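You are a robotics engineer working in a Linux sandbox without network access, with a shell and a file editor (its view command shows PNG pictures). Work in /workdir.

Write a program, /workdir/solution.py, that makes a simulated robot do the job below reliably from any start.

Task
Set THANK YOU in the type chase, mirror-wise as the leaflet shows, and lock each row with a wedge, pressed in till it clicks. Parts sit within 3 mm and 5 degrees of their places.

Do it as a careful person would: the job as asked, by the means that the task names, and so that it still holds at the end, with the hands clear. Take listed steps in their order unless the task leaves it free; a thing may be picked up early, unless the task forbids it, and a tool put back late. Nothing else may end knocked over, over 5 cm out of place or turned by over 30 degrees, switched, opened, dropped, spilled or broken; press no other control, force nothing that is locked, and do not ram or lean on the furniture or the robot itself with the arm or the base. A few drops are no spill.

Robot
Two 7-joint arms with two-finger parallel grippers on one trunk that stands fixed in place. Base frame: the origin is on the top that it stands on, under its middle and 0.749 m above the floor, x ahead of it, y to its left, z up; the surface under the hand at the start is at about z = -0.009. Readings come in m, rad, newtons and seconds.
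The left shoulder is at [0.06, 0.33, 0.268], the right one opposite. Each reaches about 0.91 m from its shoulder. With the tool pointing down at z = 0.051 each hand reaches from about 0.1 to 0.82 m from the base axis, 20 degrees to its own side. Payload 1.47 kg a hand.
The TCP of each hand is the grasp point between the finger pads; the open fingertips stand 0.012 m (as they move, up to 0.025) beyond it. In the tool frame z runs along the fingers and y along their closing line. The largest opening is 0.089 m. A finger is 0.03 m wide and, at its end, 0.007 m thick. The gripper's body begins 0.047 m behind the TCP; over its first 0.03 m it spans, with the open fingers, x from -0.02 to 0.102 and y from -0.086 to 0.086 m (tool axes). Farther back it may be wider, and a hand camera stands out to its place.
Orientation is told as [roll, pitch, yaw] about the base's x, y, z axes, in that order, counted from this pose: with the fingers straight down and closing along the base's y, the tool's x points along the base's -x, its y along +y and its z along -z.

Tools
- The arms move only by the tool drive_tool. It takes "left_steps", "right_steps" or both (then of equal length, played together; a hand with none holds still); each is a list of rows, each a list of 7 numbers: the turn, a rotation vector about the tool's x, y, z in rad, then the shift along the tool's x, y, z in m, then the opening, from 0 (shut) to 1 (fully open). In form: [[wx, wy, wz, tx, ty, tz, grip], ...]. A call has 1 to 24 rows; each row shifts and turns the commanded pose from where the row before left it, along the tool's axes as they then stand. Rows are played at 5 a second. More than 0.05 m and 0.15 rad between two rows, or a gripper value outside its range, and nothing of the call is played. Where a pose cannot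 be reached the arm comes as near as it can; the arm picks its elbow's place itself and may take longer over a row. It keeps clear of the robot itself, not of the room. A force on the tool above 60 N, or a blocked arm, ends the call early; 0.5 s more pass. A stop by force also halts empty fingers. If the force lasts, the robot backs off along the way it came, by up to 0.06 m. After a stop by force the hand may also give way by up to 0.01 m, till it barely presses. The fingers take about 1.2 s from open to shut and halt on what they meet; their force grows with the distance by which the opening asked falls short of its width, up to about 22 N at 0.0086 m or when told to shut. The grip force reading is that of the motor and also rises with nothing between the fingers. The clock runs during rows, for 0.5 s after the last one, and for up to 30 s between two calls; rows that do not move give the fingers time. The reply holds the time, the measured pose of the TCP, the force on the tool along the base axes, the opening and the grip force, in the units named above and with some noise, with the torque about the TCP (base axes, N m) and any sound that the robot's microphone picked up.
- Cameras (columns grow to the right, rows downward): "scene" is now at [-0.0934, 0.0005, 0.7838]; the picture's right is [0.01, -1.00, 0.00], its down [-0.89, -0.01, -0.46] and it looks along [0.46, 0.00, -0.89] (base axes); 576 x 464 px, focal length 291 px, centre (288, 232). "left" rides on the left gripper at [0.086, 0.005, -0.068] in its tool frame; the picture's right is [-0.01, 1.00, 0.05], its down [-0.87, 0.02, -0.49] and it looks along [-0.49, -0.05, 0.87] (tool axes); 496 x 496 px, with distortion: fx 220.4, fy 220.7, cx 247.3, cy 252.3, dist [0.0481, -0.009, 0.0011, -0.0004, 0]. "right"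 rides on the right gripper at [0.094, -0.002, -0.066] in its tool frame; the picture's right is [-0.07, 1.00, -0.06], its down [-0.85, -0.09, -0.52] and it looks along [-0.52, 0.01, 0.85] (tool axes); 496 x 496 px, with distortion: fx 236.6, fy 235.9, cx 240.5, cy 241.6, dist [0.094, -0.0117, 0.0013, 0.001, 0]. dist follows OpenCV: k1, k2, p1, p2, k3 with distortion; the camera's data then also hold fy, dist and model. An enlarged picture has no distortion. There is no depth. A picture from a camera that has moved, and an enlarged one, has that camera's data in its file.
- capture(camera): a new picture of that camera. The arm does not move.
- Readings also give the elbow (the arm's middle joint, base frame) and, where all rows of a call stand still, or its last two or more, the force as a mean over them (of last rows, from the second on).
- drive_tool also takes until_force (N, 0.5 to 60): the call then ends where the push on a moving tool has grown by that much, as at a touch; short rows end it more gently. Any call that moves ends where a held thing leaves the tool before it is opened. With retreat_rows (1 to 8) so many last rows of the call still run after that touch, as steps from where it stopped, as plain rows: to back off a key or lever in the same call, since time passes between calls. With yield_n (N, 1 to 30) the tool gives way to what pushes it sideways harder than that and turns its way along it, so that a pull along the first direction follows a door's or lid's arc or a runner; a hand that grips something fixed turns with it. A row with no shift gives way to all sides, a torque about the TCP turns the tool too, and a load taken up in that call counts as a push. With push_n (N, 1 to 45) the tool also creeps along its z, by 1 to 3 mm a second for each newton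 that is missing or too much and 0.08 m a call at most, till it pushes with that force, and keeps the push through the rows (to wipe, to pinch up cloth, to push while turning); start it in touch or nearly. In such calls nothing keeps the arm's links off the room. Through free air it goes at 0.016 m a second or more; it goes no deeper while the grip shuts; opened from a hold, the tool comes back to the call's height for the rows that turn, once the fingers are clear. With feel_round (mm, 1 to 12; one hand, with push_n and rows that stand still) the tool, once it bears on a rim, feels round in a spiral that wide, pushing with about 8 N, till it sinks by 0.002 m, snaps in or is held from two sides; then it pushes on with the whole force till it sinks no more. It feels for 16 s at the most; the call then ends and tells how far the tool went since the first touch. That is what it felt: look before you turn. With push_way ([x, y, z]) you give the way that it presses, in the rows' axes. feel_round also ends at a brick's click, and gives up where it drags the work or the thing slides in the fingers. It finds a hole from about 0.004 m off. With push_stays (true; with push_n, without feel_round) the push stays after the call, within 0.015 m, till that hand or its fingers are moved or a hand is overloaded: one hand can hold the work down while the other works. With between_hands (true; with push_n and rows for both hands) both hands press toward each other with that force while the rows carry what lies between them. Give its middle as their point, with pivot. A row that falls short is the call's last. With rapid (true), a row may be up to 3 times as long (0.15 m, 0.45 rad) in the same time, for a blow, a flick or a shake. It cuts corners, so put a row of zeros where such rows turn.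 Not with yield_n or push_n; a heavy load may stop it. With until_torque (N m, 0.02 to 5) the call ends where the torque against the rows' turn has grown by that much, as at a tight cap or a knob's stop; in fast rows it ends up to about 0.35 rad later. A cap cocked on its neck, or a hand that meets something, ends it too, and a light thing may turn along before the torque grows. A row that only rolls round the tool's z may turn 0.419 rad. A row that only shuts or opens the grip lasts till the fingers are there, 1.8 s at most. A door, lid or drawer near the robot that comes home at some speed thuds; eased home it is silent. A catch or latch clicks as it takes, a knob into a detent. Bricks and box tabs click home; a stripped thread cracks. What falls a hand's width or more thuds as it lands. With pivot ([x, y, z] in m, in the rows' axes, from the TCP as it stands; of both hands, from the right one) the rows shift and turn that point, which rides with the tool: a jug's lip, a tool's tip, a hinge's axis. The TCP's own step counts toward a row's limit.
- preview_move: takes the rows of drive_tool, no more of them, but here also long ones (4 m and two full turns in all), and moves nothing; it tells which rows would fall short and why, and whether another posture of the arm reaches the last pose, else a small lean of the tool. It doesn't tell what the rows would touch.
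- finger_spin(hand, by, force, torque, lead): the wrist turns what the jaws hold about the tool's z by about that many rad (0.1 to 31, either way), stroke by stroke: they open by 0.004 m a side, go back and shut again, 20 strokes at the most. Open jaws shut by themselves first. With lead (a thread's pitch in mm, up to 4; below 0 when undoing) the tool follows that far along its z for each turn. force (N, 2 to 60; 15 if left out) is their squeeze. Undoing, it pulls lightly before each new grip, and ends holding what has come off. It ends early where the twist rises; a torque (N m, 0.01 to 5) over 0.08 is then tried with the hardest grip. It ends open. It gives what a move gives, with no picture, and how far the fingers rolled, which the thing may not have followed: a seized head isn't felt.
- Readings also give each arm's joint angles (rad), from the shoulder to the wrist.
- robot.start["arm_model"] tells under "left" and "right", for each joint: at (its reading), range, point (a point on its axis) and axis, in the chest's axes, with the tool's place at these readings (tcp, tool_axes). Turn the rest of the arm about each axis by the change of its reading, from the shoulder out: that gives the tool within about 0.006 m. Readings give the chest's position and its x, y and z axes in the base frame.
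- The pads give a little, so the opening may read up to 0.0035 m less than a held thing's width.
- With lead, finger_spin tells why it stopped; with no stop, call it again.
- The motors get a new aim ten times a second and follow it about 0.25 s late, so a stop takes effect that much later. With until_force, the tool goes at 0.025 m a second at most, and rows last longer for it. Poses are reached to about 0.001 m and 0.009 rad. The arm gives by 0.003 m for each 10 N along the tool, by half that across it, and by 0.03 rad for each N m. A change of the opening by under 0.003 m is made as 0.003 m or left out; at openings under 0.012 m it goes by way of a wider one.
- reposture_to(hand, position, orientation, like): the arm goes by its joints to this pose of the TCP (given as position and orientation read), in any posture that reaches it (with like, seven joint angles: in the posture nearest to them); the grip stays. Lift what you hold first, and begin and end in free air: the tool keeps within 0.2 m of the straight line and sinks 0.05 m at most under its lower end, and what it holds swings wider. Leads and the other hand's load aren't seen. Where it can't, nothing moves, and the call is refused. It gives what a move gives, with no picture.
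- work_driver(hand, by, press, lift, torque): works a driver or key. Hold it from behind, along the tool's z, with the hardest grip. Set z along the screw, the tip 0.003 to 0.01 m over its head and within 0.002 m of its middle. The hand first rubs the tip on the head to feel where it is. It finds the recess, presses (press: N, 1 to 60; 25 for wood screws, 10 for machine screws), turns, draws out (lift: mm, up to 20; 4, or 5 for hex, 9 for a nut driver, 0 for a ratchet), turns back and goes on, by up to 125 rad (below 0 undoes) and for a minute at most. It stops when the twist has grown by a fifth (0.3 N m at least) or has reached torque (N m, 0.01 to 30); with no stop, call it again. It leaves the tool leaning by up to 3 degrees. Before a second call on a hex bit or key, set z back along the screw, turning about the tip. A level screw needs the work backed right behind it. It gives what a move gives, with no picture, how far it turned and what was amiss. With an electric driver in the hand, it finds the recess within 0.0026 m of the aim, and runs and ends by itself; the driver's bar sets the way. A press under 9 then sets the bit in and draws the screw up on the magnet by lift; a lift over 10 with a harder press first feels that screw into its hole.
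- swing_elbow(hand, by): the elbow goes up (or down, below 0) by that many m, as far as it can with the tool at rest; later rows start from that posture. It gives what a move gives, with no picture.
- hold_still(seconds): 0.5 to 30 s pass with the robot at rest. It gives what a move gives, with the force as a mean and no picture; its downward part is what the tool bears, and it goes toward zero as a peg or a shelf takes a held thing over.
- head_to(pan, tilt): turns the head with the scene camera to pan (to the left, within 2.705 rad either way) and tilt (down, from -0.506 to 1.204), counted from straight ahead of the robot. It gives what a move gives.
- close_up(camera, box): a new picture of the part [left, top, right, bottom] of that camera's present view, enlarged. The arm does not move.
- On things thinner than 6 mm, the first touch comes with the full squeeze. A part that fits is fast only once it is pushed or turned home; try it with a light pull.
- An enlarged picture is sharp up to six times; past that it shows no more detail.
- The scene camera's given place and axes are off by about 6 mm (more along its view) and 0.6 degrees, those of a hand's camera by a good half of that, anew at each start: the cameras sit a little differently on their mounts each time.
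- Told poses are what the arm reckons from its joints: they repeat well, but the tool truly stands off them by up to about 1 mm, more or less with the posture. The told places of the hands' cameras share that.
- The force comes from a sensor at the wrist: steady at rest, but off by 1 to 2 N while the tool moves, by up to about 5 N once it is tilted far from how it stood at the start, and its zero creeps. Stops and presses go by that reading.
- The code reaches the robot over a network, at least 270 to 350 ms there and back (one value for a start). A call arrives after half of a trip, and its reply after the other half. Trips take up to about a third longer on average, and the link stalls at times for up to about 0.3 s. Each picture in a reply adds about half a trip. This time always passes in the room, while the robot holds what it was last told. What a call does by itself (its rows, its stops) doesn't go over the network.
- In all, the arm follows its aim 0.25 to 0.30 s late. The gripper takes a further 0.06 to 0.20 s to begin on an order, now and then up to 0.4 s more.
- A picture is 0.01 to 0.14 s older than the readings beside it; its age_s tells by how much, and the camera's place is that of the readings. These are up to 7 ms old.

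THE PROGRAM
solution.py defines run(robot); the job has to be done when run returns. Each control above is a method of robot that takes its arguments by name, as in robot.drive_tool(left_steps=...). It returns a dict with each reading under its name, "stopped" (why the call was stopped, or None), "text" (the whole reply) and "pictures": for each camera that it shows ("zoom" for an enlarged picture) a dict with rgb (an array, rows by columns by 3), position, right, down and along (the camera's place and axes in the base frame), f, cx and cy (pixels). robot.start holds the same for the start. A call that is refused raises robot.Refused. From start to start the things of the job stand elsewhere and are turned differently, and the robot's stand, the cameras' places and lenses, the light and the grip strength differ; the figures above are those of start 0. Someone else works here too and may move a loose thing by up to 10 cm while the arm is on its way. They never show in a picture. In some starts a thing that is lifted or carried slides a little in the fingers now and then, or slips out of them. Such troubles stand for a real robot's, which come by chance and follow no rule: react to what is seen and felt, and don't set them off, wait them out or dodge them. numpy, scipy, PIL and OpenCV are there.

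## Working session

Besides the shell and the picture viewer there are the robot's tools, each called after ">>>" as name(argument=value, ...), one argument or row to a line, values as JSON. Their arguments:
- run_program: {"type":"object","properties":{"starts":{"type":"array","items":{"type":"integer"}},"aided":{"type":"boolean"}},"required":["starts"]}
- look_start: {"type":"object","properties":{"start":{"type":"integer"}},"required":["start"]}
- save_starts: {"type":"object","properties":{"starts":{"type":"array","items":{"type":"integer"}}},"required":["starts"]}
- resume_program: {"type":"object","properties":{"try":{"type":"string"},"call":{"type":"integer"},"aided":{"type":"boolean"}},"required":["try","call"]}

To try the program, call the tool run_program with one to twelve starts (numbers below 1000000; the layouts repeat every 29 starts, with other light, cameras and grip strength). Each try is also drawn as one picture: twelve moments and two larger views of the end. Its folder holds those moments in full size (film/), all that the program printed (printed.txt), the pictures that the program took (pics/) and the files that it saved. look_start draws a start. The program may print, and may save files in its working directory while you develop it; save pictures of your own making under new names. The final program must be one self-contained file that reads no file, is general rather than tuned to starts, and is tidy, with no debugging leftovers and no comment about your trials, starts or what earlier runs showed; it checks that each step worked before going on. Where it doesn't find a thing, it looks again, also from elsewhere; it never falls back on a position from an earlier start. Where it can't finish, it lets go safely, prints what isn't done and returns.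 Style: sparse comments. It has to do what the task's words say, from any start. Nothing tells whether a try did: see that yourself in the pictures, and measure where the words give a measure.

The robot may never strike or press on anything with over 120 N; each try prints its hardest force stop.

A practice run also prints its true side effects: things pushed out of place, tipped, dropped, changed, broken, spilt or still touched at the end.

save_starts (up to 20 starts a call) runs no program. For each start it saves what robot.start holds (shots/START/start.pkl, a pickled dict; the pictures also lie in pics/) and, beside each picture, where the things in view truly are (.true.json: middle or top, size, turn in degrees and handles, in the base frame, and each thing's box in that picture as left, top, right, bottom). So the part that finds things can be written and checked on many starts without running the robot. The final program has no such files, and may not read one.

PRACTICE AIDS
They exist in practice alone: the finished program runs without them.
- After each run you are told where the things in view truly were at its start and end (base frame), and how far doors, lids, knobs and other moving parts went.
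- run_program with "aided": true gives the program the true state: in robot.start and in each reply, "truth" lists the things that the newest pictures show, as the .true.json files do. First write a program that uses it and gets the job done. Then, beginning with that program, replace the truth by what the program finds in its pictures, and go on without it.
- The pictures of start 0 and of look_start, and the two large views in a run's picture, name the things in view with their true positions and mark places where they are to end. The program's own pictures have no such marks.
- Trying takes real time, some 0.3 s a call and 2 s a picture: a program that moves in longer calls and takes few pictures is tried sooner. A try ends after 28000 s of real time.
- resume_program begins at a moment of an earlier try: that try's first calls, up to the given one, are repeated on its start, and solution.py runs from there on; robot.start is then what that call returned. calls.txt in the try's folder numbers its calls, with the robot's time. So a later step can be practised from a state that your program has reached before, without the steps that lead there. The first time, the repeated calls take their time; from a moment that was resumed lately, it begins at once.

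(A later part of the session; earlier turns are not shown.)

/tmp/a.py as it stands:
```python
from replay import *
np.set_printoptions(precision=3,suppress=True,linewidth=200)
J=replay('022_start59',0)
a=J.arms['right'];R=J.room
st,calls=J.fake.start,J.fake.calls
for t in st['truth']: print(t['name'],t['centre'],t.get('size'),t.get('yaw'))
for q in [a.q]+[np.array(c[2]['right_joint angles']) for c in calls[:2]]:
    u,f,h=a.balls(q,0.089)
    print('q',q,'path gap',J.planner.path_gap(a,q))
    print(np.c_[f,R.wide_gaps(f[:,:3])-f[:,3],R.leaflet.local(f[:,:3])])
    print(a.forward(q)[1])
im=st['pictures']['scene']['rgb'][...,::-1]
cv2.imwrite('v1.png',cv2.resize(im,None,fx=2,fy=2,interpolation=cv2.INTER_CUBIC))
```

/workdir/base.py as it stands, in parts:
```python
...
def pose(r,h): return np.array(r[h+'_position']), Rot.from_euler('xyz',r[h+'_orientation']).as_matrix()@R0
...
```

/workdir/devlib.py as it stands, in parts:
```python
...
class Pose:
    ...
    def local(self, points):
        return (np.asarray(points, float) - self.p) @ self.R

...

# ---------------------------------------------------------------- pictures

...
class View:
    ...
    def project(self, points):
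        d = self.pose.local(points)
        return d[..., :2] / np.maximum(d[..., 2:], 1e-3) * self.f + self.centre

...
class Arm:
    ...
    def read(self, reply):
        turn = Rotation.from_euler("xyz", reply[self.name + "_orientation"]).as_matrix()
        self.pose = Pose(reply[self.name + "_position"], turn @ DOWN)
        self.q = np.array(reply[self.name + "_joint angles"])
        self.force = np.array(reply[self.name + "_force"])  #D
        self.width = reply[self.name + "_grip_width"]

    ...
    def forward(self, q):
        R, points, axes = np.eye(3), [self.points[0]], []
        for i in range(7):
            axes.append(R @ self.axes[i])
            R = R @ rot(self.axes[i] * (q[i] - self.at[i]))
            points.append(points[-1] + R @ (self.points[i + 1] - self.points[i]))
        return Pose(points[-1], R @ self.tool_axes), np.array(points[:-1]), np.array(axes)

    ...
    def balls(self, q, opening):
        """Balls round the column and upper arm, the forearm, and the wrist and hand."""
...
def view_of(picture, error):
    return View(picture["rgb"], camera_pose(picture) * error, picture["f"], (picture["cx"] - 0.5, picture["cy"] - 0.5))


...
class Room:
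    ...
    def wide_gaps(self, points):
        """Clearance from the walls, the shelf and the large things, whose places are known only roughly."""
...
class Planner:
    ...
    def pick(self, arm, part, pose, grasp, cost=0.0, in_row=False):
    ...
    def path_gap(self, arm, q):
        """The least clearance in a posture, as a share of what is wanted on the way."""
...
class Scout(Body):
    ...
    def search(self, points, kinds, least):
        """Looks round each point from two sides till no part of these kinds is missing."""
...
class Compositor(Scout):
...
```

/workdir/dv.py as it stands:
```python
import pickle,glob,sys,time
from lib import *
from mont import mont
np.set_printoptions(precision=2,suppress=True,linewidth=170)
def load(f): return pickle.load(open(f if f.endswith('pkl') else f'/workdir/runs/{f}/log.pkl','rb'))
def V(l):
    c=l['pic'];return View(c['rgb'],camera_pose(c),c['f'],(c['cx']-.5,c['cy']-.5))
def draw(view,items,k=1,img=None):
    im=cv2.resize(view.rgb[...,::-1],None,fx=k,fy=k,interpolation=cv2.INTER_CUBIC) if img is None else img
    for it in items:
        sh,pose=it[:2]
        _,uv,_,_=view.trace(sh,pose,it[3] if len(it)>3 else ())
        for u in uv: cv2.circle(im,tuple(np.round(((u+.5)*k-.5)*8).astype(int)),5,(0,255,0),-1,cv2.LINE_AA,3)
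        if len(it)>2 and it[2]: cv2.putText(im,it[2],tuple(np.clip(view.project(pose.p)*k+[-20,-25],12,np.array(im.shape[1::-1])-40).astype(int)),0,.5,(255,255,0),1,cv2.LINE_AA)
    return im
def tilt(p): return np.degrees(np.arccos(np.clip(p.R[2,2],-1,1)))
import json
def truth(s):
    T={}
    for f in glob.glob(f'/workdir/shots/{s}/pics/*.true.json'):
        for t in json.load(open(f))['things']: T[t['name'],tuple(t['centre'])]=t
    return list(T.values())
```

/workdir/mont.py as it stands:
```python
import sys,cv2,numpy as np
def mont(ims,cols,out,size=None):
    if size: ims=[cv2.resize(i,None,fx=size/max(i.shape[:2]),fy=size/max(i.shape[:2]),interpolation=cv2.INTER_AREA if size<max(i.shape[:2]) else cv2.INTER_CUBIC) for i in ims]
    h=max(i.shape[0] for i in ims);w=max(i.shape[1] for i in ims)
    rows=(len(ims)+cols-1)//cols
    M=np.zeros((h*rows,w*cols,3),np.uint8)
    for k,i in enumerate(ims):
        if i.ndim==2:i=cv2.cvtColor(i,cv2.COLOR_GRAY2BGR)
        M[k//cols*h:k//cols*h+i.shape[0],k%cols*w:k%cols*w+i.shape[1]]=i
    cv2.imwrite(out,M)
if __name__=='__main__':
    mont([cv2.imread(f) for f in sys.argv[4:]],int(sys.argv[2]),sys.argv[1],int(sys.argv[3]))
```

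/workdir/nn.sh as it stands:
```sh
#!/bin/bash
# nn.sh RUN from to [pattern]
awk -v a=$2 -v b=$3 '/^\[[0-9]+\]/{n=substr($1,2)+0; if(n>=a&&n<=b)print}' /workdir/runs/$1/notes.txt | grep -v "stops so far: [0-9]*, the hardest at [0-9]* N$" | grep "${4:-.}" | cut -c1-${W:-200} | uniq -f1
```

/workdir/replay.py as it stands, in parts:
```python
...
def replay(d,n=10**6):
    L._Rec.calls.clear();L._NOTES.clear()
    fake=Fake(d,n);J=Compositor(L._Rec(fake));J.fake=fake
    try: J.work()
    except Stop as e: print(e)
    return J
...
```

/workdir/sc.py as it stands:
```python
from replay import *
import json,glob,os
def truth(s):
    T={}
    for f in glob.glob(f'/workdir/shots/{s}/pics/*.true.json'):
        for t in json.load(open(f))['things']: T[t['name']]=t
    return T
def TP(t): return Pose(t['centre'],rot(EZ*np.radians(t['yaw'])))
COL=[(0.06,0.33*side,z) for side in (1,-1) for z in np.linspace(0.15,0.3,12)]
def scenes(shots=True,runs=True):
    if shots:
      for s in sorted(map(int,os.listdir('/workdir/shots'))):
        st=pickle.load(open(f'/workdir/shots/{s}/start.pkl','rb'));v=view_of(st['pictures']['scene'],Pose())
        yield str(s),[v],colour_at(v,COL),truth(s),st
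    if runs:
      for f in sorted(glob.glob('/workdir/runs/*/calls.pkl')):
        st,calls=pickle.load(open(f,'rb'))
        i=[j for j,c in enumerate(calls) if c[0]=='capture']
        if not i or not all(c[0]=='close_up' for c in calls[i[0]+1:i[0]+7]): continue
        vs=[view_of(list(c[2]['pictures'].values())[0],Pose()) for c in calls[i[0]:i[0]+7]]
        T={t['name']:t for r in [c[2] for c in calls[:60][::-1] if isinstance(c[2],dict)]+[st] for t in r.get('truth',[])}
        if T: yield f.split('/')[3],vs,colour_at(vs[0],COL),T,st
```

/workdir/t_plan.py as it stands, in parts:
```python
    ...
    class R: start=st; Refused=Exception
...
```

View /workdir/v1.png

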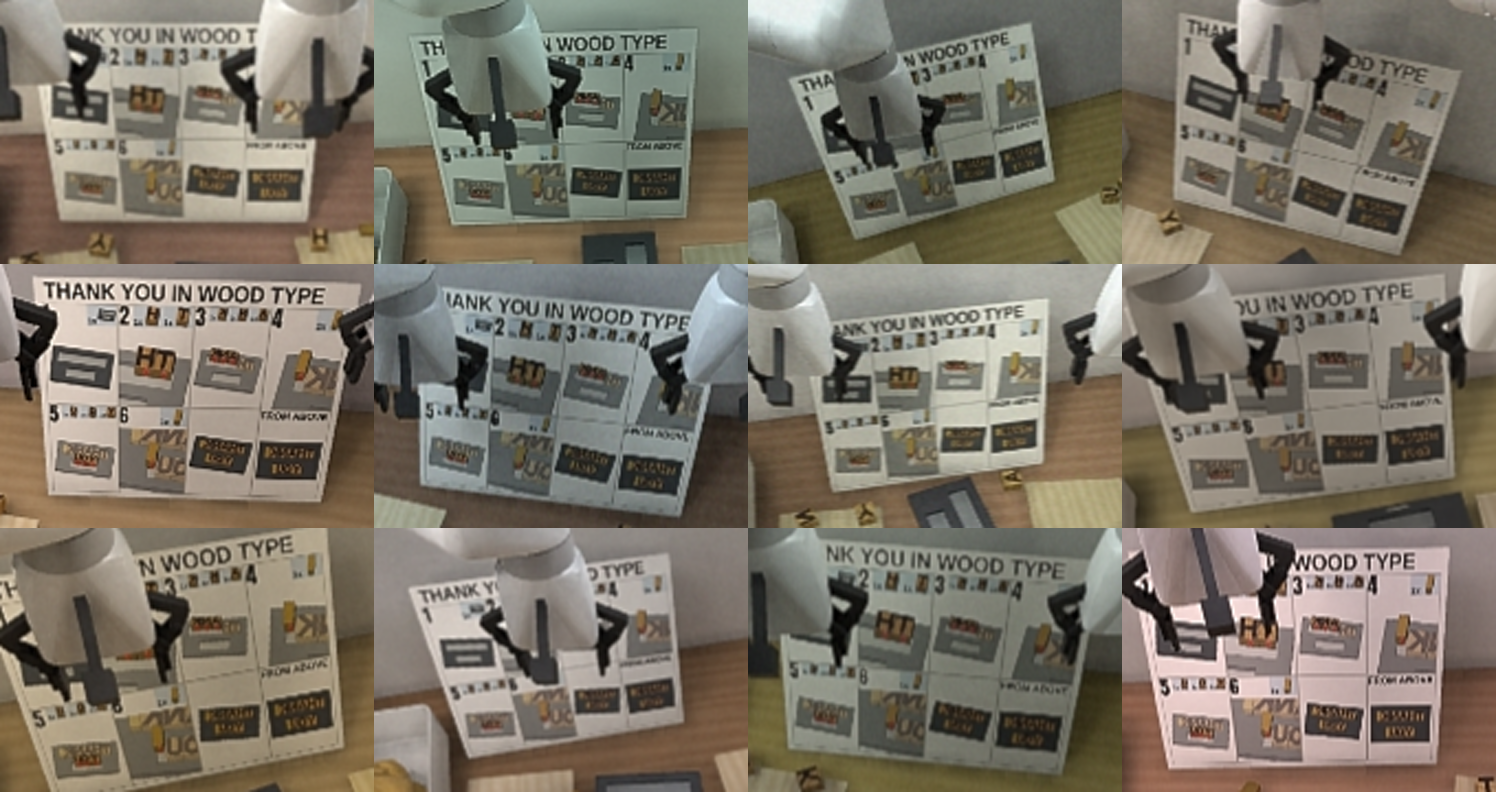

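```bash
cd /workdir && echo $PYTHONPATH; cp /tmp/a.py t1.py; python3 t1.py
```

```text
end
type chase [0.255, 0.046, 0.0] [0.214, 0.134, 0.017] 133.0
letter t block [0.212, -0.081, 0.008] [0.027, 0.036, 0.024] -120.0
letter h block [0.236, 0.28, 0.012] [0.029, 0.036, 0.024] -29.0
letter a block [0.219, -0.259, 0.012] [0.034, 0.036, 0.024] -141.0
letter n block [0.181, 0.273, 0.012] [0.03, 0.036, 0.024] -1.0
letter k block [0.32, -0.105, 0.009] [0.032, 0.036, 0.024] -30.0
letter y block [0.393, 0.254, 0.012] [0.035, 0.036, 0.024] -146.0
letter o block [0.1, -0.208, 0.012] [0.026, 0.036, 0.024] 158.0
letter u block [0.296, 0.355, 0.012] [0.025, 0.036, 0.024] -103.0
locking wedge [0.258, 0.194, 0.001] [0.015, 0.036, 0.021] -100.0
locking wedge [0.162, -0.276, -0.001] [0.015, 0.036, 0.021] 73.0
yellow star t-shirt [0.444, 0.502, 0.028] None None
type leaflet [0.516, 0.039, 0.125] [0.42, 0.193, 0.265] -99.0
shirt basket [0.453, 0.498, 0.037] [0.288, 0.212, 0.09] -11.0
left type board [0.294, 0.287, -0.004] [0.172, 0.234, 0.008] -104.0
mailer leaflet [0.462, 0.871, 0.145] [0.42, 0.193, 0.265] -101.0
q [ 0.265  0.18   0.483  1.623 -0.086  1.36  -2.382] path gap 0.20164972945202816
[[ 0.323 -0.125  0.577  0.048  0.025  0.19  -0.067  0.582]
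 [ 0.287 -0.158  0.587  0.048  0.015  0.229 -0.097  0.592]
 [ 0.252 -0.192  0.598  0.048  0.004  0.267 -0.127  0.603]
 [ 0.216 -0.226  0.608  0.048 -0.004  0.306 -0.157  0.613]
 [ 0.196 -0.332  0.542  0.058  0.052  0.414 -0.162  0.547]
 [ 0.449 -0.087  0.552  0.04   0.058  0.135  0.053  0.557]]
[[ 0.06  -0.33   0.268]
 [ 0.06  -0.33   0.268]
 [ 0.111 -0.316  0.556]
 [ 0.148 -0.281  0.548]
 [ 0.408 -0.044  0.552]
 [ 0.408 -0.044  0.552]
 [ 0.463  0.008  0.455]]
q [ 0.225  0.087  0.433  1.723 -0.077  1.349 -2.173] path gap 0.22489541689358739
[[ 0.312 -0.15   0.58   0.048  0.022  0.217 -0.073  0.585]
 [ 0.274 -0.18   0.592  0.048  0.01   0.252 -0.107  0.597]
 [ 0.236 -0.21   0.603  0.048 -0.001  0.287 -0.14   0.608]
 [ 0.198 -0.24   0.615  0.048 -0.003  0.323 -0.173  0.62 ]
 [ 0.169 -0.348  0.553  0.058  0.047  0.433 -0.186  0.558]
 [ 0.442 -0.125  0.555  0.04   0.055  0.173  0.051  0.56 ]]
[[ 0.06  -0.33   0.268]
 [ 0.06  -0.33   0.268]
 [ 0.085 -0.324  0.56 ]
 [ 0.126 -0.292  0.556]
 [ 0.404 -0.078  0.553]
 [ 0.404 -0.078  0.553]
 [ 0.465 -0.034  0.455]]
q [ 0.213  0.047  0.415  1.808 -0.072  1.311 -2.089] path gap 0.3930719814138929
[[ 0.307 -0.158  0.571  0.048  0.031  0.226 -0.078  0.576]
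 [ 0.268 -0.187  0.585  0.048  0.017  0.26  -0.112  0.59 ]
 [ 0.229 -0.215  0.599  0.048  0.003  0.293 -0.146  0.604]
 [ 0.19  -0.244  0.613  0.048  0.002  0.327 -0.18   0.618]
 [ 0.157 -0.353  0.557  0.058  0.048  0.44  -0.197  0.562]
 [ 0.436 -0.138  0.541  0.04   0.069  0.187  0.047  0.546]]
[[ 0.06  -0.33   0.268]
 [ 0.06  -0.33   0.268]
 [ 0.073 -0.327  0.561]
 [ 0.116 -0.296  0.558]
 [ 0.4   -0.09   0.538]
 [ 0.4   -0.09   0.538]
 [ 0.462 -0.049  0.44 ]]
```

View /workdir/v1.png

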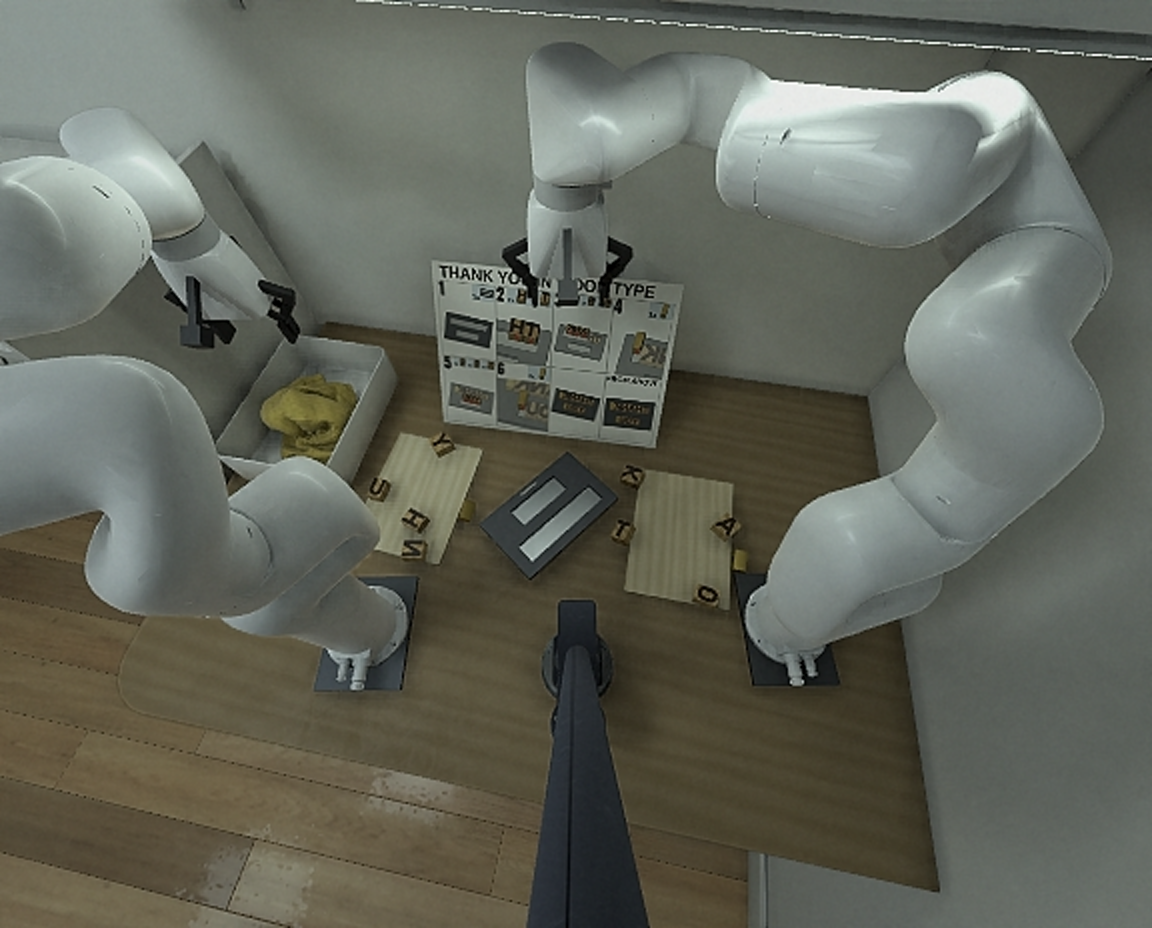

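```bash
cd /workdir && ls shots | tr '\n' ' '; ls runs | sed 's/_start.*//' | uniq -c | tr '\n' ' '; cat > starts.py <<'E'
import pickle,glob,re,os
def all_starts():
    if os.path.exists('/workdir/starts.pkl'): out=pickle.load(open('/workdir/starts.pkl','rb'))
    else: out={}
    n0=len(out)
    for d in glob.glob('/workdir/shots/*'):
        n=int(d.split('/')[-1])
        if n not in out:
            import json
            st=pickle.load(open(d+'/start.pkl','rb'))
            f=glob.glob(d+'/pics/*scene*.true.json')+glob.glob(d+'/*scene*.true.json')
            st['true_json']=json.load(open(f[0]))
            out[n]=st
    for f in sorted(glob.glob('/workdir/runs/*/calls.pkl')):
        n=int(re.search(r'start(\d+)',f).group(1))
        if n not in out:
            st=pickle.load(open(f,'rb'))[0]
            if st['clock']==0: out[n]=st
    if len(out)>n0: pickle.dump(out,open('/workdir/starts.pkl','wb'))
    return dict(sorted(out.items(),key=lambda kv:(kv[0]%29,kv[0])))
E
cat > t1.py <<'E'
from replay import *
from starts import all_starts
np.set_printoptions(precision=3,suppress=True,linewidth=200)
S=all_starts()
class R0:
    class Refused(Exception): pass
ims=[]
for n,st in S.items():
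    r=R0();r.start=st
    J=Compositor(r);R=J.room
    print(n,n%29,'leaflet',R.leaflet.p[:2],round(np.degrees(R.leaflet.yaw)),'tilt',st['head pan, tilt'],[ (a.pose.p, round(a.q[2],2), round(float((lambda f:(f[:,2]+f[:,3]).max())(a.balls(a.q,.089)[1])),3), R.leaflet.local(a.balls(a.q,.089)[1][3,:3])[1].round(2)) for a in J.arms.values()].__repr__().replace('array','').replace('np.float64',''))
E
python3 t1.py
```

```text
0 1 10 11 12 13 14 15 16 17 18 19 2 20 29 3 30 33 34 37 4 41 42 44 49 5 58 59 6 62 63 7 70 71 73 78 8 87 88 9 92       1 003       1 004       1 006       6 007       1 008       1 009       2 010       1 011       8 012       2 013       1 014       8 015      10 016       1 017       1 018       1 019      12 020      12 021       4 022 0 0 leaflet [0.495 0.021] -79 tilt [0.007, 1.087] [(([0.508, 0.036, 0.33 ]), (0.41), 0.66, (-0.22)), (([ 0.483, -0.368,  0.253]), (-1.18), 0.548, (-0.4))]
29 0 leaflet [0.501 0.009] -80 tilt [-0.185, 1.063] [(([0.455, 0.087, 0.234]), (0.14), 0.648, (-0.27)), (([ 0.337, -0.317,  0.342]), (-0.63), 0.629, (-0.51))]
58 0 leaflet [0.498 0.018] -80 tilt [0.056, 1.094] [(([0.387, 0.06 , 0.281]), (0.03), 0.664, (-0.32)), (([ 0.454, -0.316,  0.241]), (-1.11), 0.592, (-0.41))]
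87 0 leaflet [0.501 0.006] -79 tilt [0.024, 1.07] [(([0.462, 0.034, 0.261]), (0.23), 0.651, (-0.25)), (([ 0.342, -0.311,  0.342]), (-0.66), 0.628, (-0.51))]
1 1 leaflet [0.425 0.048] -98 tilt [0.049, 1.147] [(([0.413, 0.489, 0.281]), (0.36), 0.66, (-0.34)), (([0.459, 0.063, 0.26 ]), (0.1), 0.634, (-0.16))]
30 1 leaflet [0.413 0.063] -99 tilt [0.136, 1.161] [(([0.399, 0.518, 0.343]), (0.06), 0.677, (-0.35)), (([0.458, 0.069, 0.262]), (0.35), 0.633, (-0.13))]
59 1 leaflet [0.417 0.054] -98 tilt [-0.003, 1.059] [(([0.436, 0.469, 0.264]), (0.45), 0.656, (-0.31)), (([0.463, 0.008, 0.305]), (0.48), 0.656, (-0.16))]
88 1 leaflet [0.426 0.061] -100 tilt [0.014, 1.155] [(([0.361, 0.529, 0.343]), (0.04), 0.674, (-0.39)), (([0.461, 0.044, 0.245]), (0.1), 0.634, (-0.16))]
2 2 leaflet [ 0.464 -0.006] -95 tilt [-0.106, 1.114] [(([0.445, 0.126, 0.241]), (-0.11), 0.652, (-0.32)), (([ 0.535, -0.324,  0.235]), (-1.48), 0.608, (-0.19))]
31 2 leaflet [ 0.453 -0.019] -95 tilt [-0.086, 1.112] [(([0.438, 0.15 , 0.298]), (-0.35), 0.667, (-0.33)), (([ 0.42 , -0.194,  0.243]), (-0.7), 0.642, (-0.27))]
60 2 leaflet [ 0.459 -0.022] -95 tilt [-0.075, 1.11] [(([0.455, 0.088, 0.24 ]), (0.13), 0.65, (-0.3)), (([ 0.407, -0.219,  0.307]), (-0.65), 0.651, (-0.3))]
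3 3 leaflet [ 0.461 -0.147] -100 tilt [-0.049, 1.086] [(([0.386, 0.067, 0.319]), (0.03), 0.674, (-0.41)), (([ 0.381, -0.263,  0.338]), (-0.62), 0.642, (-0.31))]
32 3 leaflet [ 0.481 -0.154] -100 tilt [-0.133, 1.094] [(([0.38 , 0.092, 0.341]), (-0.2), 0.678, (-0.44)), (([ 0.458, -0.385,  0.242]), (0.89), 0.64, (-0.3))]
4 4 leaflet [ 0.442 -0.058] -100 tilt [-0.202, 1.129] [(([0.462, 0.163, 0.284]), (-0.86), 0.66, (-0.33)), (([ 0.409, -0.218,  0.284]), (-0.67), 0.646, (-0.24))]
33 4 leaflet [ 0.443 -0.065] -101 tilt [-0.042, 1.061] [(([0.452, 0.101, 0.236]), (0.01), 0.649, (-0.32)), (([ 0.393, -0.244,  0.279]), (-0.58), 0.64, (-0.26))]
62 4 leaflet [ 0.455 -0.06 ] -101 tilt [-0.009, 1.112] [(([0.436, 0.155, 0.257]), (-0.36), 0.656, (-0.37)), (([ 0.43 , -0.316,  0.284]), (-0.67), 0.647, (-0.27))]
5 5 leaflet [ 0.492 -0.018] -80 tilt [-0.182, 0.901] [(([0.421, 0.193, 0.24 ]), (-0.82), 0.637, (-0.25)), (([ 0.353, -0.168,  0.321]), (-0.43), 0.654, (-0.46))]
34 5 leaflet [ 0.5   -0.014] -79 tilt [0.017, 1.044] [(([0.428, 0.177, 0.29 ]), (-0.75), 0.655, (-0.27)), (([ 0.445, -0.247,  0.312]), (-0.98), 0.625, (-0.4))]
63 5 leaflet [ 0.517 -0.007] -79 tilt [-0.131, 1.054] [(([0.438, 0.15 , 0.298]), (-0.35), 0.667, (-0.3)), (([ 0.404, -0.225,  0.293]), (-0.66), 0.645, (-0.46))]
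92 5 leaflet [ 0.487 -0.014] -80 tilt [-0.141, 1.052] [(([0.371, 0.125, 0.327]), (-0.14), 0.671, (-0.33)), (([ 0.362, -0.148,  0.328]), (-0.39), 0.664, (-0.44))]
6 6 leaflet [0.446 0.047] -91 tilt [-0.185, 1.091] [(([0.442, 0.136, 0.279]), (-0.33), 0.662, (-0.29)), (([ 0.359, -0.156,  0.341]), (-0.41), 0.664, (-0.34))]
35 6 leaflet [0.452 0.057] -90 tilt [-0.166, 1.087] [(([0.439, 0.146, 0.258]), (-0.34), 0.657, (-0.3)), (([ 0.352, -0.172,  0.329]), (-0.43), 0.656, (-0.35))]
7 7 leaflet [ 0.458 -0.036] -90 tilt [-0.243, 1.1] [(([ 0.532, -0.026,  0.242]), (0.36), 0.614, (-0.17)), (([ 0.461, -0.387,  0.258]), (0.84), 0.646, (-0.3))]
36 7 leaflet [ 0.443 -0.014] -90 tilt [-0.239, 1.082] [(([0.389, 0.043, 0.291]), (-0.03), 0.666, (-0.31)), (([ 0.415, -0.488,  0.301]), (0.54), 0.662, (-0.31))]
8 8 leaflet [ 0.482 -0.205] -101 tilt [-0.26, 1.089] [(([0.463, 0.013, 0.287]), (0.25), 0.656, (-0.35)), (([ 0.48 , -0.446,  0.301]), (0.75), 0.666, (-0.29))]
37 8 leaflet [ 0.476 -0.208] -101 tilt [-0.286, 1.087] [(([0.462, 0.027, 0.304]), (0.23), 0.662, (-0.36)), (([ 0.412, -0.336,  0.282]), (-0.93), 0.579, (-0.27))]
66 8 leaflet [ 0.492 -0.215] -101 tilt [-0.223, 1.073] [(([0.545, 0.037, 0.295]), (0.59), 0.637, (-0.3)), (([ 0.348, -0.305,  0.345]), (-0.58), 0.632, (-0.37))]
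95 8 leaflet [ 0.488 -0.2  ] -101 tilt [-0.208, 1.075] [(([0.548, 0.015, 0.259]), (0.56), 0.621, (-0.28)), (([ 0.403, -0.351,  0.27 ]), (-0.91), 0.581, (-0.3))]
9 9 leaflet [0.495 0.176] -79 tilt [0.148, 1.122] [(([0.443, 0.136, 0.252]), (-0.17), 0.655, (-0.31)), (([ 0.353, -0.169,  0.327]), (-0.43), 0.656, (-0.5))]
38 9 leaflet [0.487 0.151] -80 tilt [-0.031, 1.082] [(([0.375, 0.114, 0.31 ]), (-0.23), 0.668, (-0.34)), (([ 0.405, -0.224,  0.29 ]), (-0.66), 0.645, (-0.45))]
10 10 leaflet [0.443 0.008] -97 tilt [0.075, 1.115] [(([0.384, 0.077, 0.304]), (-0.08), 0.669, (-0.35)), (([ 0.423, -0.302,  0.278]), (-0.6), 0.647, (-0.28))]
39 10 leaflet [0.44 0.  ] -97 tilt [-0.009, 1.07] [(([0.367, 0.136, 0.306]), (-0.17), 0.665, (-0.38)), (([ 0.41 , -0.217,  0.262]), (-0.69), 0.641, (-0.25))]
11 11 leaflet [0.485 0.034] -92 tilt [-0.04, 1.101] [(([0.425, 0.182, 0.304]), (-0.74), 0.657, (-0.35)), (([ 0.374, -0.114,  0.321]), (-0.28), 0.67, (-0.36))]
12 12 leaflet [ 0.541 -0.107] -105 tilt [-0.175, 1.072] [(([ 0.39 , -0.034,  0.298]), (0.17), 0.663, (-0.45)), (([ 0.371, -0.525,  0.35 ]), (0.36), 0.673, (-0.37))]
41 12 leaflet [ 0.526 -0.091] -104 tilt [-0.264, 1.08] [(([ 0.461, -0.031,  0.335]), (0.09), 0.66, (-0.38)), (([ 0.389, -0.509,  0.287]), (0.51), 0.656, (-0.34))]
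70 12 leaflet [ 0.516 -0.106] -104 tilt [-0.304, 1.063] [(([ 0.462, -0.009,  0.264]), (0.28), 0.646, (-0.37)), (([ 0.366, -0.512,  0.35 ]), (0.39), 0.67, (-0.36))]
13 13 leaflet [ 0.42  -0.066] -82 tilt [-0.239, 1.15] [(([ 0.464, -0.008,  0.31 ]), (-0.13), 0.658, (-0.18)), (([ 0.395, -0.383,  0.342]), (0.59), 0.652, (-0.35))]
42 13 leaflet [ 0.426 -0.055] -83 tilt [-0.103, 1.079] [(([0.497, 0.023, 0.307]), (0.44), 0.655, (-0.16)), (([ 0.392, -0.532,  0.281]), (0.42), 0.659, (-0.32))]
71 13 leaflet [ 0.429 -0.065] -82 tilt [-0.251, 1.126] [(([ 0.462, -0.035,  0.213]), (0.19), 0.625, (-0.16)), (([ 0.424, -0.4  ,  0.269]), (0.71), 0.641, (-0.32))]
100 13 leaflet [ 0.433 -0.061] -82 tilt [-0.063, 1.166] [(([ 0.391, -0.03 ,  0.323]), (0.17), 0.67, (-0.23)), (([ 0.412, -0.502,  0.261]), (0.59), 0.652, (-0.32))]
14 14 leaflet [0.455 0.024] -94 tilt [-0.115, 1.136] [(([0.384, 0.075, 0.297]), (0.01), 0.668, (-0.35)), (([ 0.414, -0.342,  0.264]), (-0.86), 0.612, (-0.31))]
15 15 leaflet [ 0.465 -0.   ] -86 tilt [0.04, 1.108] [(([0.436, 0.225, 0.248]), (-0.9), 0.633, (-0.27)), (([ 0.378, -0.104,  0.33 ]), (-0.27), 0.673, (-0.37))]
44 15 leaflet [ 0.465 -0.007] -86 tilt [-0.061, 1.096] [(([0.452, 0.283, 0.244]), (-1.1), 0.59, (-0.24)), (([ 0.449, -0.113,  0.237]), (0.03), 0.65, (-0.31))]
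73 15 leaflet [ 0.486 -0.01 ] -85 tilt [-0.112, 1.114] [(([0.429, 0.173, 0.234]), (-0.84), 0.641, (-0.28)), (([ 0.371, -0.126,  0.319]), (-0.32), 0.667, (-0.4))]
16 16 leaflet [ 0.515 -0.027] -82 tilt [-0.126, 1.052] [(([0.545, 0.019, 0.293]), (0.41), 0.634, (-0.2)), (([ 0.431, -0.413,  0.327]), (0.73), 0.657, (-0.41))]
45 16 leaflet [ 0.513 -0.031] -82 tilt [-0.201, 1.07] [(([0.462, 0.016, 0.246]), (0.24), 0.644, (-0.27)), (([ 0.442, -0.486,  0.323]), (0.8), 0.665, (-0.38))]
17 17 leaflet [0.52  0.048] -76 tilt [0.014, 1.042] [(([0.376, 0.112, 0.304]), (-0.22), 0.666, (-0.33)), (([ 0.401, -0.232,  0.335]), (-0.63), 0.654, (-0.5))]
46 17 leaflet [0.539 0.037] -76 tilt [-0.058, 1.042] [(([0.435, 0.157, 0.256]), (-0.36), 0.656, (-0.31)), (([ 0.417, -0.202,  0.273]), (-0.68), 0.648, (-0.49))]
18 18 leaflet [ 0.451 -0.094] -93 tilt [-0.18, 1.115] [(([0.389, 0.051, 0.323]), (0.07), 0.674, (-0.34)), (([ 0.393, -0.299,  0.289]), (-0.86), 0.583, (-0.29))]
47 18 leaflet [ 0.477 -0.098] -92 tilt [-0.164, 1.103] [(([0.543, 0.066, 0.272]), (0.45), 0.639, (-0.22)), (([ 0.387, -0.253,  0.307]), (-0.64), 0.637, (-0.36))]
19 19 leaflet [ 0.531 -0.135] -92 tilt [-0.11, 1.03] [(([0.401, 0.232, 0.307]), (-0.71), 0.64, (-0.43)), (([ 0.381, -0.091,  0.309]), (-0.18), 0.67, (-0.4))]
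48 19 leaflet [ 0.536 -0.138] -93 tilt [0.068, 0.866] [(([0.438, 0.306, 0.263]), (-1.02), 0.588, (-0.4)), (([ 0.443, -0.135,  0.248]), (-0.43), 0.654, (-0.36))]
20 20 leaflet [ 0.433 -0.143] -96 tilt [-0.4, 1.115] [(([0.462, 0.022, 0.337]), (0.2), 0.669, (-0.28)), (([ 0.367, -0.374,  0.317]), (0.55), 0.633, (-0.36))]
49 20 leaflet [ 0.432 -0.162] -96 tilt [-0.251, 1.1] [(([ 0.512, -0.025,  0.286]), (0.3), 0.635, (-0.21)), (([ 0.321, -0.414,  0.238]), (0.51), 0.6, (-0.37))]
78 20 leaflet [ 0.423 -0.162] -96 tilt [-0.314, 1.103] [(([ 0.459, -0.053,  0.255]), (0.19), 0.635, (-0.23)), (([ 0.41 , -0.397,  0.341]), (0.57), 0.661, (-0.31))]
107 20 leaflet [ 0.432 -0.168] -95 tilt [-0.211, 1.07] [(([ 0.462, -0.017,  0.247]), (0.3), 0.639, (-0.24)), (([ 0.361, -0.393,  0.334]), (0.46), 0.644, (-0.36))]
```

```bash
cd /workdir && cat > t1.py <<'E'
from replay import *
from starts import all_starts
np.set_printoptions(precision=3,suppress=True,linewidth=200)
S=all_starts()
class R0:
    class Refused(Exception): pass
ims=[]
for n in (59,33,5,42,48,107,39,36):
    st=S[n];r=R0();r.start=st
    J=Compositor(r);R=J.room
    v=view_of(st['pictures']['scene'],Pose())
    im=np.ascontiguousarray(v.rgb[...,::-1]).copy()
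    for y,c in ((-0.14,(0,0,255)),(-0.18,(0,255,0)),(-0.22,(255,0,0))):
        for x in np.arange(-0.8,0.8,0.05):
            p=R.leaflet((x,y,0.665))
            cv2.circle(im,v.project(p).astype(int).tolist(),1,c,-1)
    cv2.putText(im,str(n),(5,150),0,0.7,(0,255,255),2)
    ims.append(im[:160])
cv2.imwrite('v1.png',np.vstack([np.hstack(ims[i:i+2]) for i in range(0,8,2)]))
E
python3 t1.py
```

```text
(no output)
```

View /workdir/v1.png

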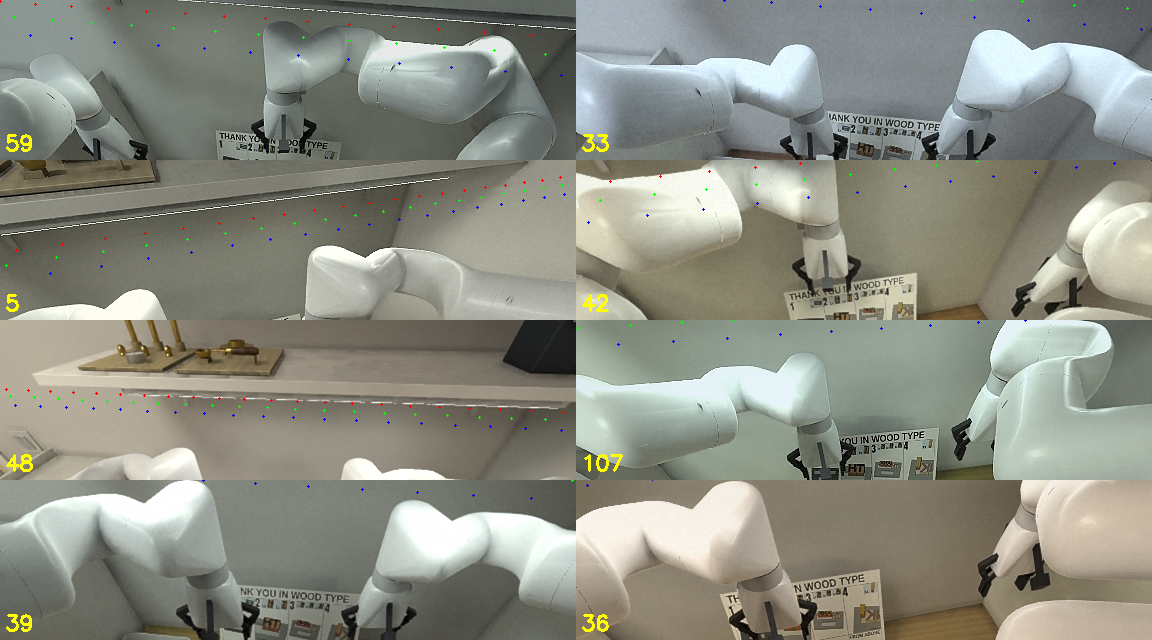

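```bash
cd /workdir && cp -r src src_v4
cat > t1.py <<'E'
from replay import *
np.set_printoptions(precision=3,suppress=True,linewidth=200)
J=replay('022_start95',263)
a=J.arms['left'];R=J.room
calls=J.fake.calls
q1=np.array(calls[263][1]['like'])
print('leaflet',R.leaflet.p,np.degrees(R.leaflet.yaw),'true centre local',R.leaflet.local(np.array([0.574,-0.222,0.128])))
for q in np.linspace(a.q,q1,15):
    u,f,h=a.balls(q,a.width)
    g=R.wide_gaps(h[:,:3])-h[:,3]
    i=g.argmin()
    print(round(J.planner.path_gap(a,q),2),round(g[i],4),R.leaflet.local(h[i,:3]),h[i,3],a.forward(q)[0].local(h[i,:3]))
print(calls[263][2]['text'][-400:])
E
python3 t1.py; cat t_plan.py; grep -n "path_gap\|arm_gaps" src/*.py
```

```text
diverged at 11: reposture_to vs recorded close_up
leaflet [ 0.486 -0.196 -0.005] -101.6883390206688 true centre local [0.008 0.091 0.133]
2.43 0.0628 [-0.605 -0.295  0.314] 0.011 [ 0.    -0.076 -0.06 ]
2.84 0.0915 [-0.581 -0.269  0.308] 0.011 [ 0.    -0.076 -0.06 ]
2.87 0.1092 [-0.52  -0.225  0.227] 0.006 [ 0.011 -0.049  0.018]
2.62 0.1036 [-0.485 -0.201  0.222] 0.006 [ 0.011 -0.049  0.018]
2.5 0.0972 [-0.448 -0.18   0.215] 0.006 [ 0.011 -0.049  0.018]
2.52 0.09 [-0.408 -0.163  0.208] 0.006 [ 0.011 -0.049  0.018]
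2.67 0.0855 [-0.367 -0.149  0.2  ] 0.006 [ 0.011 -0.049  0.018]
2.95 0.096 [-0.324 -0.138  0.191] 0.006 [ 0.011 -0.049  0.018]
3.35 0.12 [-0.279 -0.131  0.18 ] 0.006 [ 0.011 -0.049  0.018]
3.87 0.1213 [-0.298 -0.024  0.229] 0.02 [ 0.092  0.005 -0.076]
3.48 0.0944 [-0.261 -0.025  0.205] 0.02 [ 0.092  0.005 -0.076]
2.92 0.0776 [-0.224 -0.031  0.18 ] 0.02 [ 0.092  0.005 -0.076]
1.83 0.073 [-0.187 -0.042  0.153] 0.02 [ 0.092  0.005 -0.076]
1.1 0.0733 [-0.15  -0.059  0.125] 0.02 [ 0.092  0.005 -0.076]
2.09 0.0759 [-0.02  -0.036  0.151] 0.011 [ 0.     0.076 -0.06 ]

right_orientation: [-0.002, 0.0, 3.142]
right_force: [-0.3, 0.2, 0.4]
right_moment: [-0.04, -0.05, -0.01]
right_grip_width: 0.0472
right_grip_force: 0.1
right_joint angles: [-0.183, -0.75, -0.007, 2.604, -0.003, 1.288, -0.188]
right_elbow: [-0.0989, -0.3009, 0.518]
chest position: [0.0001, 0.0001, 0.2681]
chest axes: [[1.0, 0.0, 0.0], [0.0, 1.0, 0.0], [0.0, 0.0, 1.0]]
head pan, tilt: [0.0, 1.052]
"""kinematic dry run of the planner on true layouts: python3 t_plan.py starts..."""
from replay import *
import json,glob,time
def truth(s):
    T={}
    for k in range(s,100,29):
        for f in glob.glob(f'/workdir/shots/{k}/pics/*.true.json'):
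            for t in json.load(open(f))['things']:
                if not any(u['name']==t['name'] and (t['name']!='locking wedge' or np.linalg.norm(np.subtract(u['centre'],t['centre']))<.02) for u in T.values()): T[len(T)]=t
    return list(T.values())
def setup(s):
    st=pickle.load(open(f'shots/{s}/start.pkl','rb'));T=truth(s);D={t['name']:t for t in T}
    arms={n:Arm(n,st) for n in SIDE};room=Room();P=Planner(arms,room);c=D['type chase']
    room.scale=c['size'][0]/.204;room.table=c['foot_top_z'][0];room.chase=Pose([*c['centre'][:2],room.table+.016*room.scale],rot(EZ*np.radians(c['yaw'])))
    l=D['type leaflet'];room.leaflet=Pose([*l['centre'][:2],room.table],rot(EZ*np.radians(l['yaw'])))*Pose((0,-.0965,0))
    class R: start=st; Refused=Exception
    J=Compositor(R);room.basket,room.wall,room.doubt=J.room.basket,J.room.wall,.006
    for t in T:
        if 'block' in t['name'] or 'wedge' in t['name']:
            k=WEDGE if 'wedge' in t['name'] else t['name'][7].upper()
            R=rot(EZ*np.radians(t['yaw']))
            if t['tilt']>60: R=R@FACES[1]
            elif t['tilt']>3: R=R@rot(EX*np.radians(t['tilt']))
            p=Part(k,room.scale,Pose(t['centre'],R));p.sure=True;p.pose.p[2]=t['foot_top_z'][0]+p.extent(R[2]);room.parts.append(p)
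        if 'type board' in t['name']:
            room.flat_spots+=[Pose([*t['centre'][:2],room.table],rot(EZ*np.radians(t['yaw'])))((x,y,0)) for x in(-.04,.04) for y in(-.05,.05)]
    return arms,room,P
def go(P,a,r,other=True):
    if other: o=P.arms[OTHER[a.name]];n=go(P,o,P.parking[o.name],False) if not np.allclose(o.q,P.parking[o.name].q) else 0
    n=len(P.route(a,r));a.q=r.q;a.pose=r.hover;return n
if __name__=='__main__':
  for s in map(int,sys.argv[1:]):
    arms,room,P=setup(s);t0=time.time();o=f'{s}:'
    for a in arms.values(): a.q=P.parking[a.name].q;a.pose=P.parking[a.name].hover;a.width=.045
    for pl in [Place(r,i) for r,w in enumerate(ROWS) for i in range(len(w)+1)]:
        o+=' '+pl.kind[0]
        for it in range(6):
            ps=[p for p in room.loose if p.kind==pl.kind]
            if not ps: o+='-';break
            try:
                m=P.next_move(ps[0],pl);a=m.pick.arm;n1=go(P,a,m.pick.reach);a.part,a.grasp=m.part,m.pick.grasp;n2=go(P,a,m.reach);a.part=None
            except Trouble as e: o+=f'!!{e}';a.part=None;break
            lean=np.degrees(np.arccos(-m.pick.reach.hover.R[2,2]))
            o+=f"({m.part.kind[0] if m.part is not ps[0] else ''}{a.name[0]}{m.cost:.0f}{'' if m.place else f'/{lean:.0f}'}{'' if n1*n2==1 else f' {n1}{n2}'}{'F' if abs(m.pick.reach.q[4])>2 else ''})"
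            m.part.pose=m.rest
            if m.place: m.part.seat=room.chase.inv()*m.rest;break
    print(o,f'{time.time()-t0:.0f}s',flush=True)
src/g_plan.py:93:    def arm_gaps(self, arm, q, opening, other_q=None):
src/g_plan.py:109:            own, wide = np.min([self.arm_gaps(arm, angles, opening) for angles in (q, above)], axis=0)
src/g_plan.py:260:    def path_gap(self, arm, q):
src/g_plan.py:263:        own, wide = self.arm_gaps(arm, q, arm.width, self.arms[OTHER[arm.name]].q)
src/g_plan.py:284:                if (clear := min(clear, self.path_gap(arm, q))) <= least:
src/g_plan.py:301:        wanted = min(1, 0.9 * self.path_gap(arm, arm.q), 0.9 * self.path_gap(arm, reach.q)) - 0.05
```

```bash
cd /workdir && cat > t1.py <<'E'
from replay import *
np.set_printoptions(precision=3,suppress=True,linewidth=200)
J=replay('022_start95',10)
a=J.arms['left'];R=J.room;R.doubt=.006
calls=J.fake.calls
a.read(calls[262][2])
q1=np.array(calls[263][1]['like'])
print('leaflet',R.leaflet.p,np.degrees(R.leaflet.yaw),'true centre local',R.leaflet.local(np.array([0.574,-0.222,0.128])))
for q in np.linspace(a.q,q1,15):
    u,f,h=a.balls(q,a.width)
    g=R.wide_gaps(h[:,:3])-h[:,3]
    i=g.argmin()
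    print(round(J.planner.path_gap(a,q),2),round(g[i],4),R.leaflet.local(h[i,:3]),h[i,3],a.forward(q)[0].local(h[i,:3]), a.forward(q)[0].p)
print(calls[263][2]['clock']-calls[262][2]['clock'])
E
python3 t1.py; W=150 ./nn.sh 022_start95 0 264 outline | tail -7
```

```text
end
leaflet [ 0.486 -0.196 -0.005] -101.6883390206688 true centre local [0.008 0.091 0.133]
0.97 0.0193 [-0.366 -0.055  0.087] 0.006 [-0.011  0.023  0.018] [0.504 0.145 0.093]
1.69 0.036 [-0.349 -0.066  0.079] 0.006 [-0.011  0.023  0.018] [0.498 0.132 0.088]
2.58 0.0563 [-0.329 -0.076  0.071] 0.006 [-0.011  0.023  0.018] [0.49  0.118 0.083]
3.61 0.0801 [-0.305 -0.086  0.064] 0.006 [-0.011  0.023  0.018] [0.481 0.102 0.078]
3.48 0.0801 [-0.27  -0.044  0.063] 0.006 [ 0.011 -0.023  0.018] [0.471 0.084 0.074]
3.35 0.0742 [-0.254 -0.051  0.059] 0.006 [ 0.011 -0.023  0.018] [0.461 0.064 0.07 ]
2.92 0.0641 [-0.159 -0.019  0.147] 0.02 [ 0.092  0.005 -0.076] [0.45  0.043 0.068]
2.44 0.0532 [-0.159 -0.007  0.146] 0.02 [ 0.092  0.005 -0.076] [0.438 0.02  0.067]
2.11 0.0456 [-0.16  -0.001  0.142] 0.02 [ 0.092  0.005 -0.076] [ 0.427 -0.004  0.067]
1.95 0.0419 [-0.161 -0.001  0.135] 0.02 [ 0.092  0.005 -0.076] [ 0.415 -0.03   0.068]
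1.99 0.0427 [-0.16  -0.007  0.126] 0.02 [ 0.092  0.005 -0.076] [ 0.404 -0.056  0.072]
2.22 0.0481 [-0.156 -0.018  0.116] 0.02 [ 0.092  0.005 -0.076] [ 0.394 -0.084  0.077]
2.67 0.0583 [-0.147 -0.035  0.107] 0.02 [ 0.092  0.005 -0.076] [ 0.384 -0.112  0.084]
3.3 0.073 [-0.134 -0.056  0.1  ] 0.02 [ 0.092  0.005 -0.076] [ 0.375 -0.14   0.093]
4.11 0.0916 [-0.115 -0.08   0.097] 0.02 [ 0.092  0.005 -0.076] [ 0.367 -0.168  0.103]
3.8999999999999773
[10] outline [ 195.93 -718.57   -5.  ] y-99.6 t0.0 0.33
[14] outline [ 486.14 -195.95   -6.11] y-100.8 t0.0 0.57
[14] outline [363.06 232.6   -6.11] y-99.9 t0.0 0.46
[14] outline [ 197.19 -711.69   -6.11] y-99.2 t0.0 0.32
[46] outline [ 482.05 -189.27   -4.72] y-101.0 t0.0 0.59
[46] outline [360.12 241.92  -4.72] y-99.6 t0.0 0.47
[46] outline [ 196.98 -712.67   -4.72] y-99.4 t0.0 0.32
```

```bash
cd /workdir && cat > t2.py <<'E'
import pickle,glob,numpy as np
from multiprocessing import Pool
def f(p):
    st,calls=pickle.load(open(p,'rb'));out=[];mv=[];prev=st;last={};prevname='x'
    for i,(n,k,r) in enumerate(calls,1):
        if isinstance(r,dict):
            for t in r.get('truth',[]):
                nm=t['name']
                if 'leaflet' in nm or 'basket' in nm or 'board' in nm:
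                    if nm in last and np.linalg.norm(np.subtract(last[nm][1],t['centre']))>.0018: mv.append((p,nm,last[nm],i,t['centre']))
                    last[nm]=(i,t['centre'])
            if 'left_position' in r:
                if n=='reposture_to':
                    h=k['hand'];q0=np.array(prev[h+'_joint angles']);q1=np.array(r[h+'_joint angles'])
                    out.append((p,i,prevname,r['clock']-prev['clock'],q0,q1))
                prev=r
        prevname=n
    return out,mv
with Pool(6) as P: res=P.map(f,sorted(glob.glob('runs/02*/calls.pkl')+glob.glob('runs/016*/calls.pkl')))
pickle.dump(res,open('/tmp/rep.pkl','wb'))
for o,m in res:
    for x in m: print(x)
E
nproc; time python3 t2.py
cat > t3.py <<'E'
import pickle,numpy as np,cv2
res=pickle.load(open('/tmp/rep.pkl','rb'))
D=[x for o,m in res for x in o if x[2] in('reposture_to','drive_tool')]
im=np.full((600,900,3),255,np.uint8)
for p,i,pn,dt,q0,q1 in D:
    d=np.abs(q1-q0).max()
    sp='022_start95' in p and i==264
    cv2.circle(im,(int(d*140),int(600-dt*55)),5 if sp else 1,(0,0,255) if sp else (255,0,0) if pn=='reposture_to' else (0,0,0),-1)
cv2.imwrite('v1.png',im)
E
python3 t3.py
```

```text
2
('runs/020_start30/calls.pkl', 'right type board', (447, [0.212, -0.185, -0.004]), 448, [0.211, -0.183, -0.004])
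('runs/022_start95/calls.pkl', 'type leaflet', (263, [0.574, -0.222, 0.128]), 264, [0.579, -0.221, 0.128])
real	0m2.157s
user	0m1.244s
sys	0m2.433s
```

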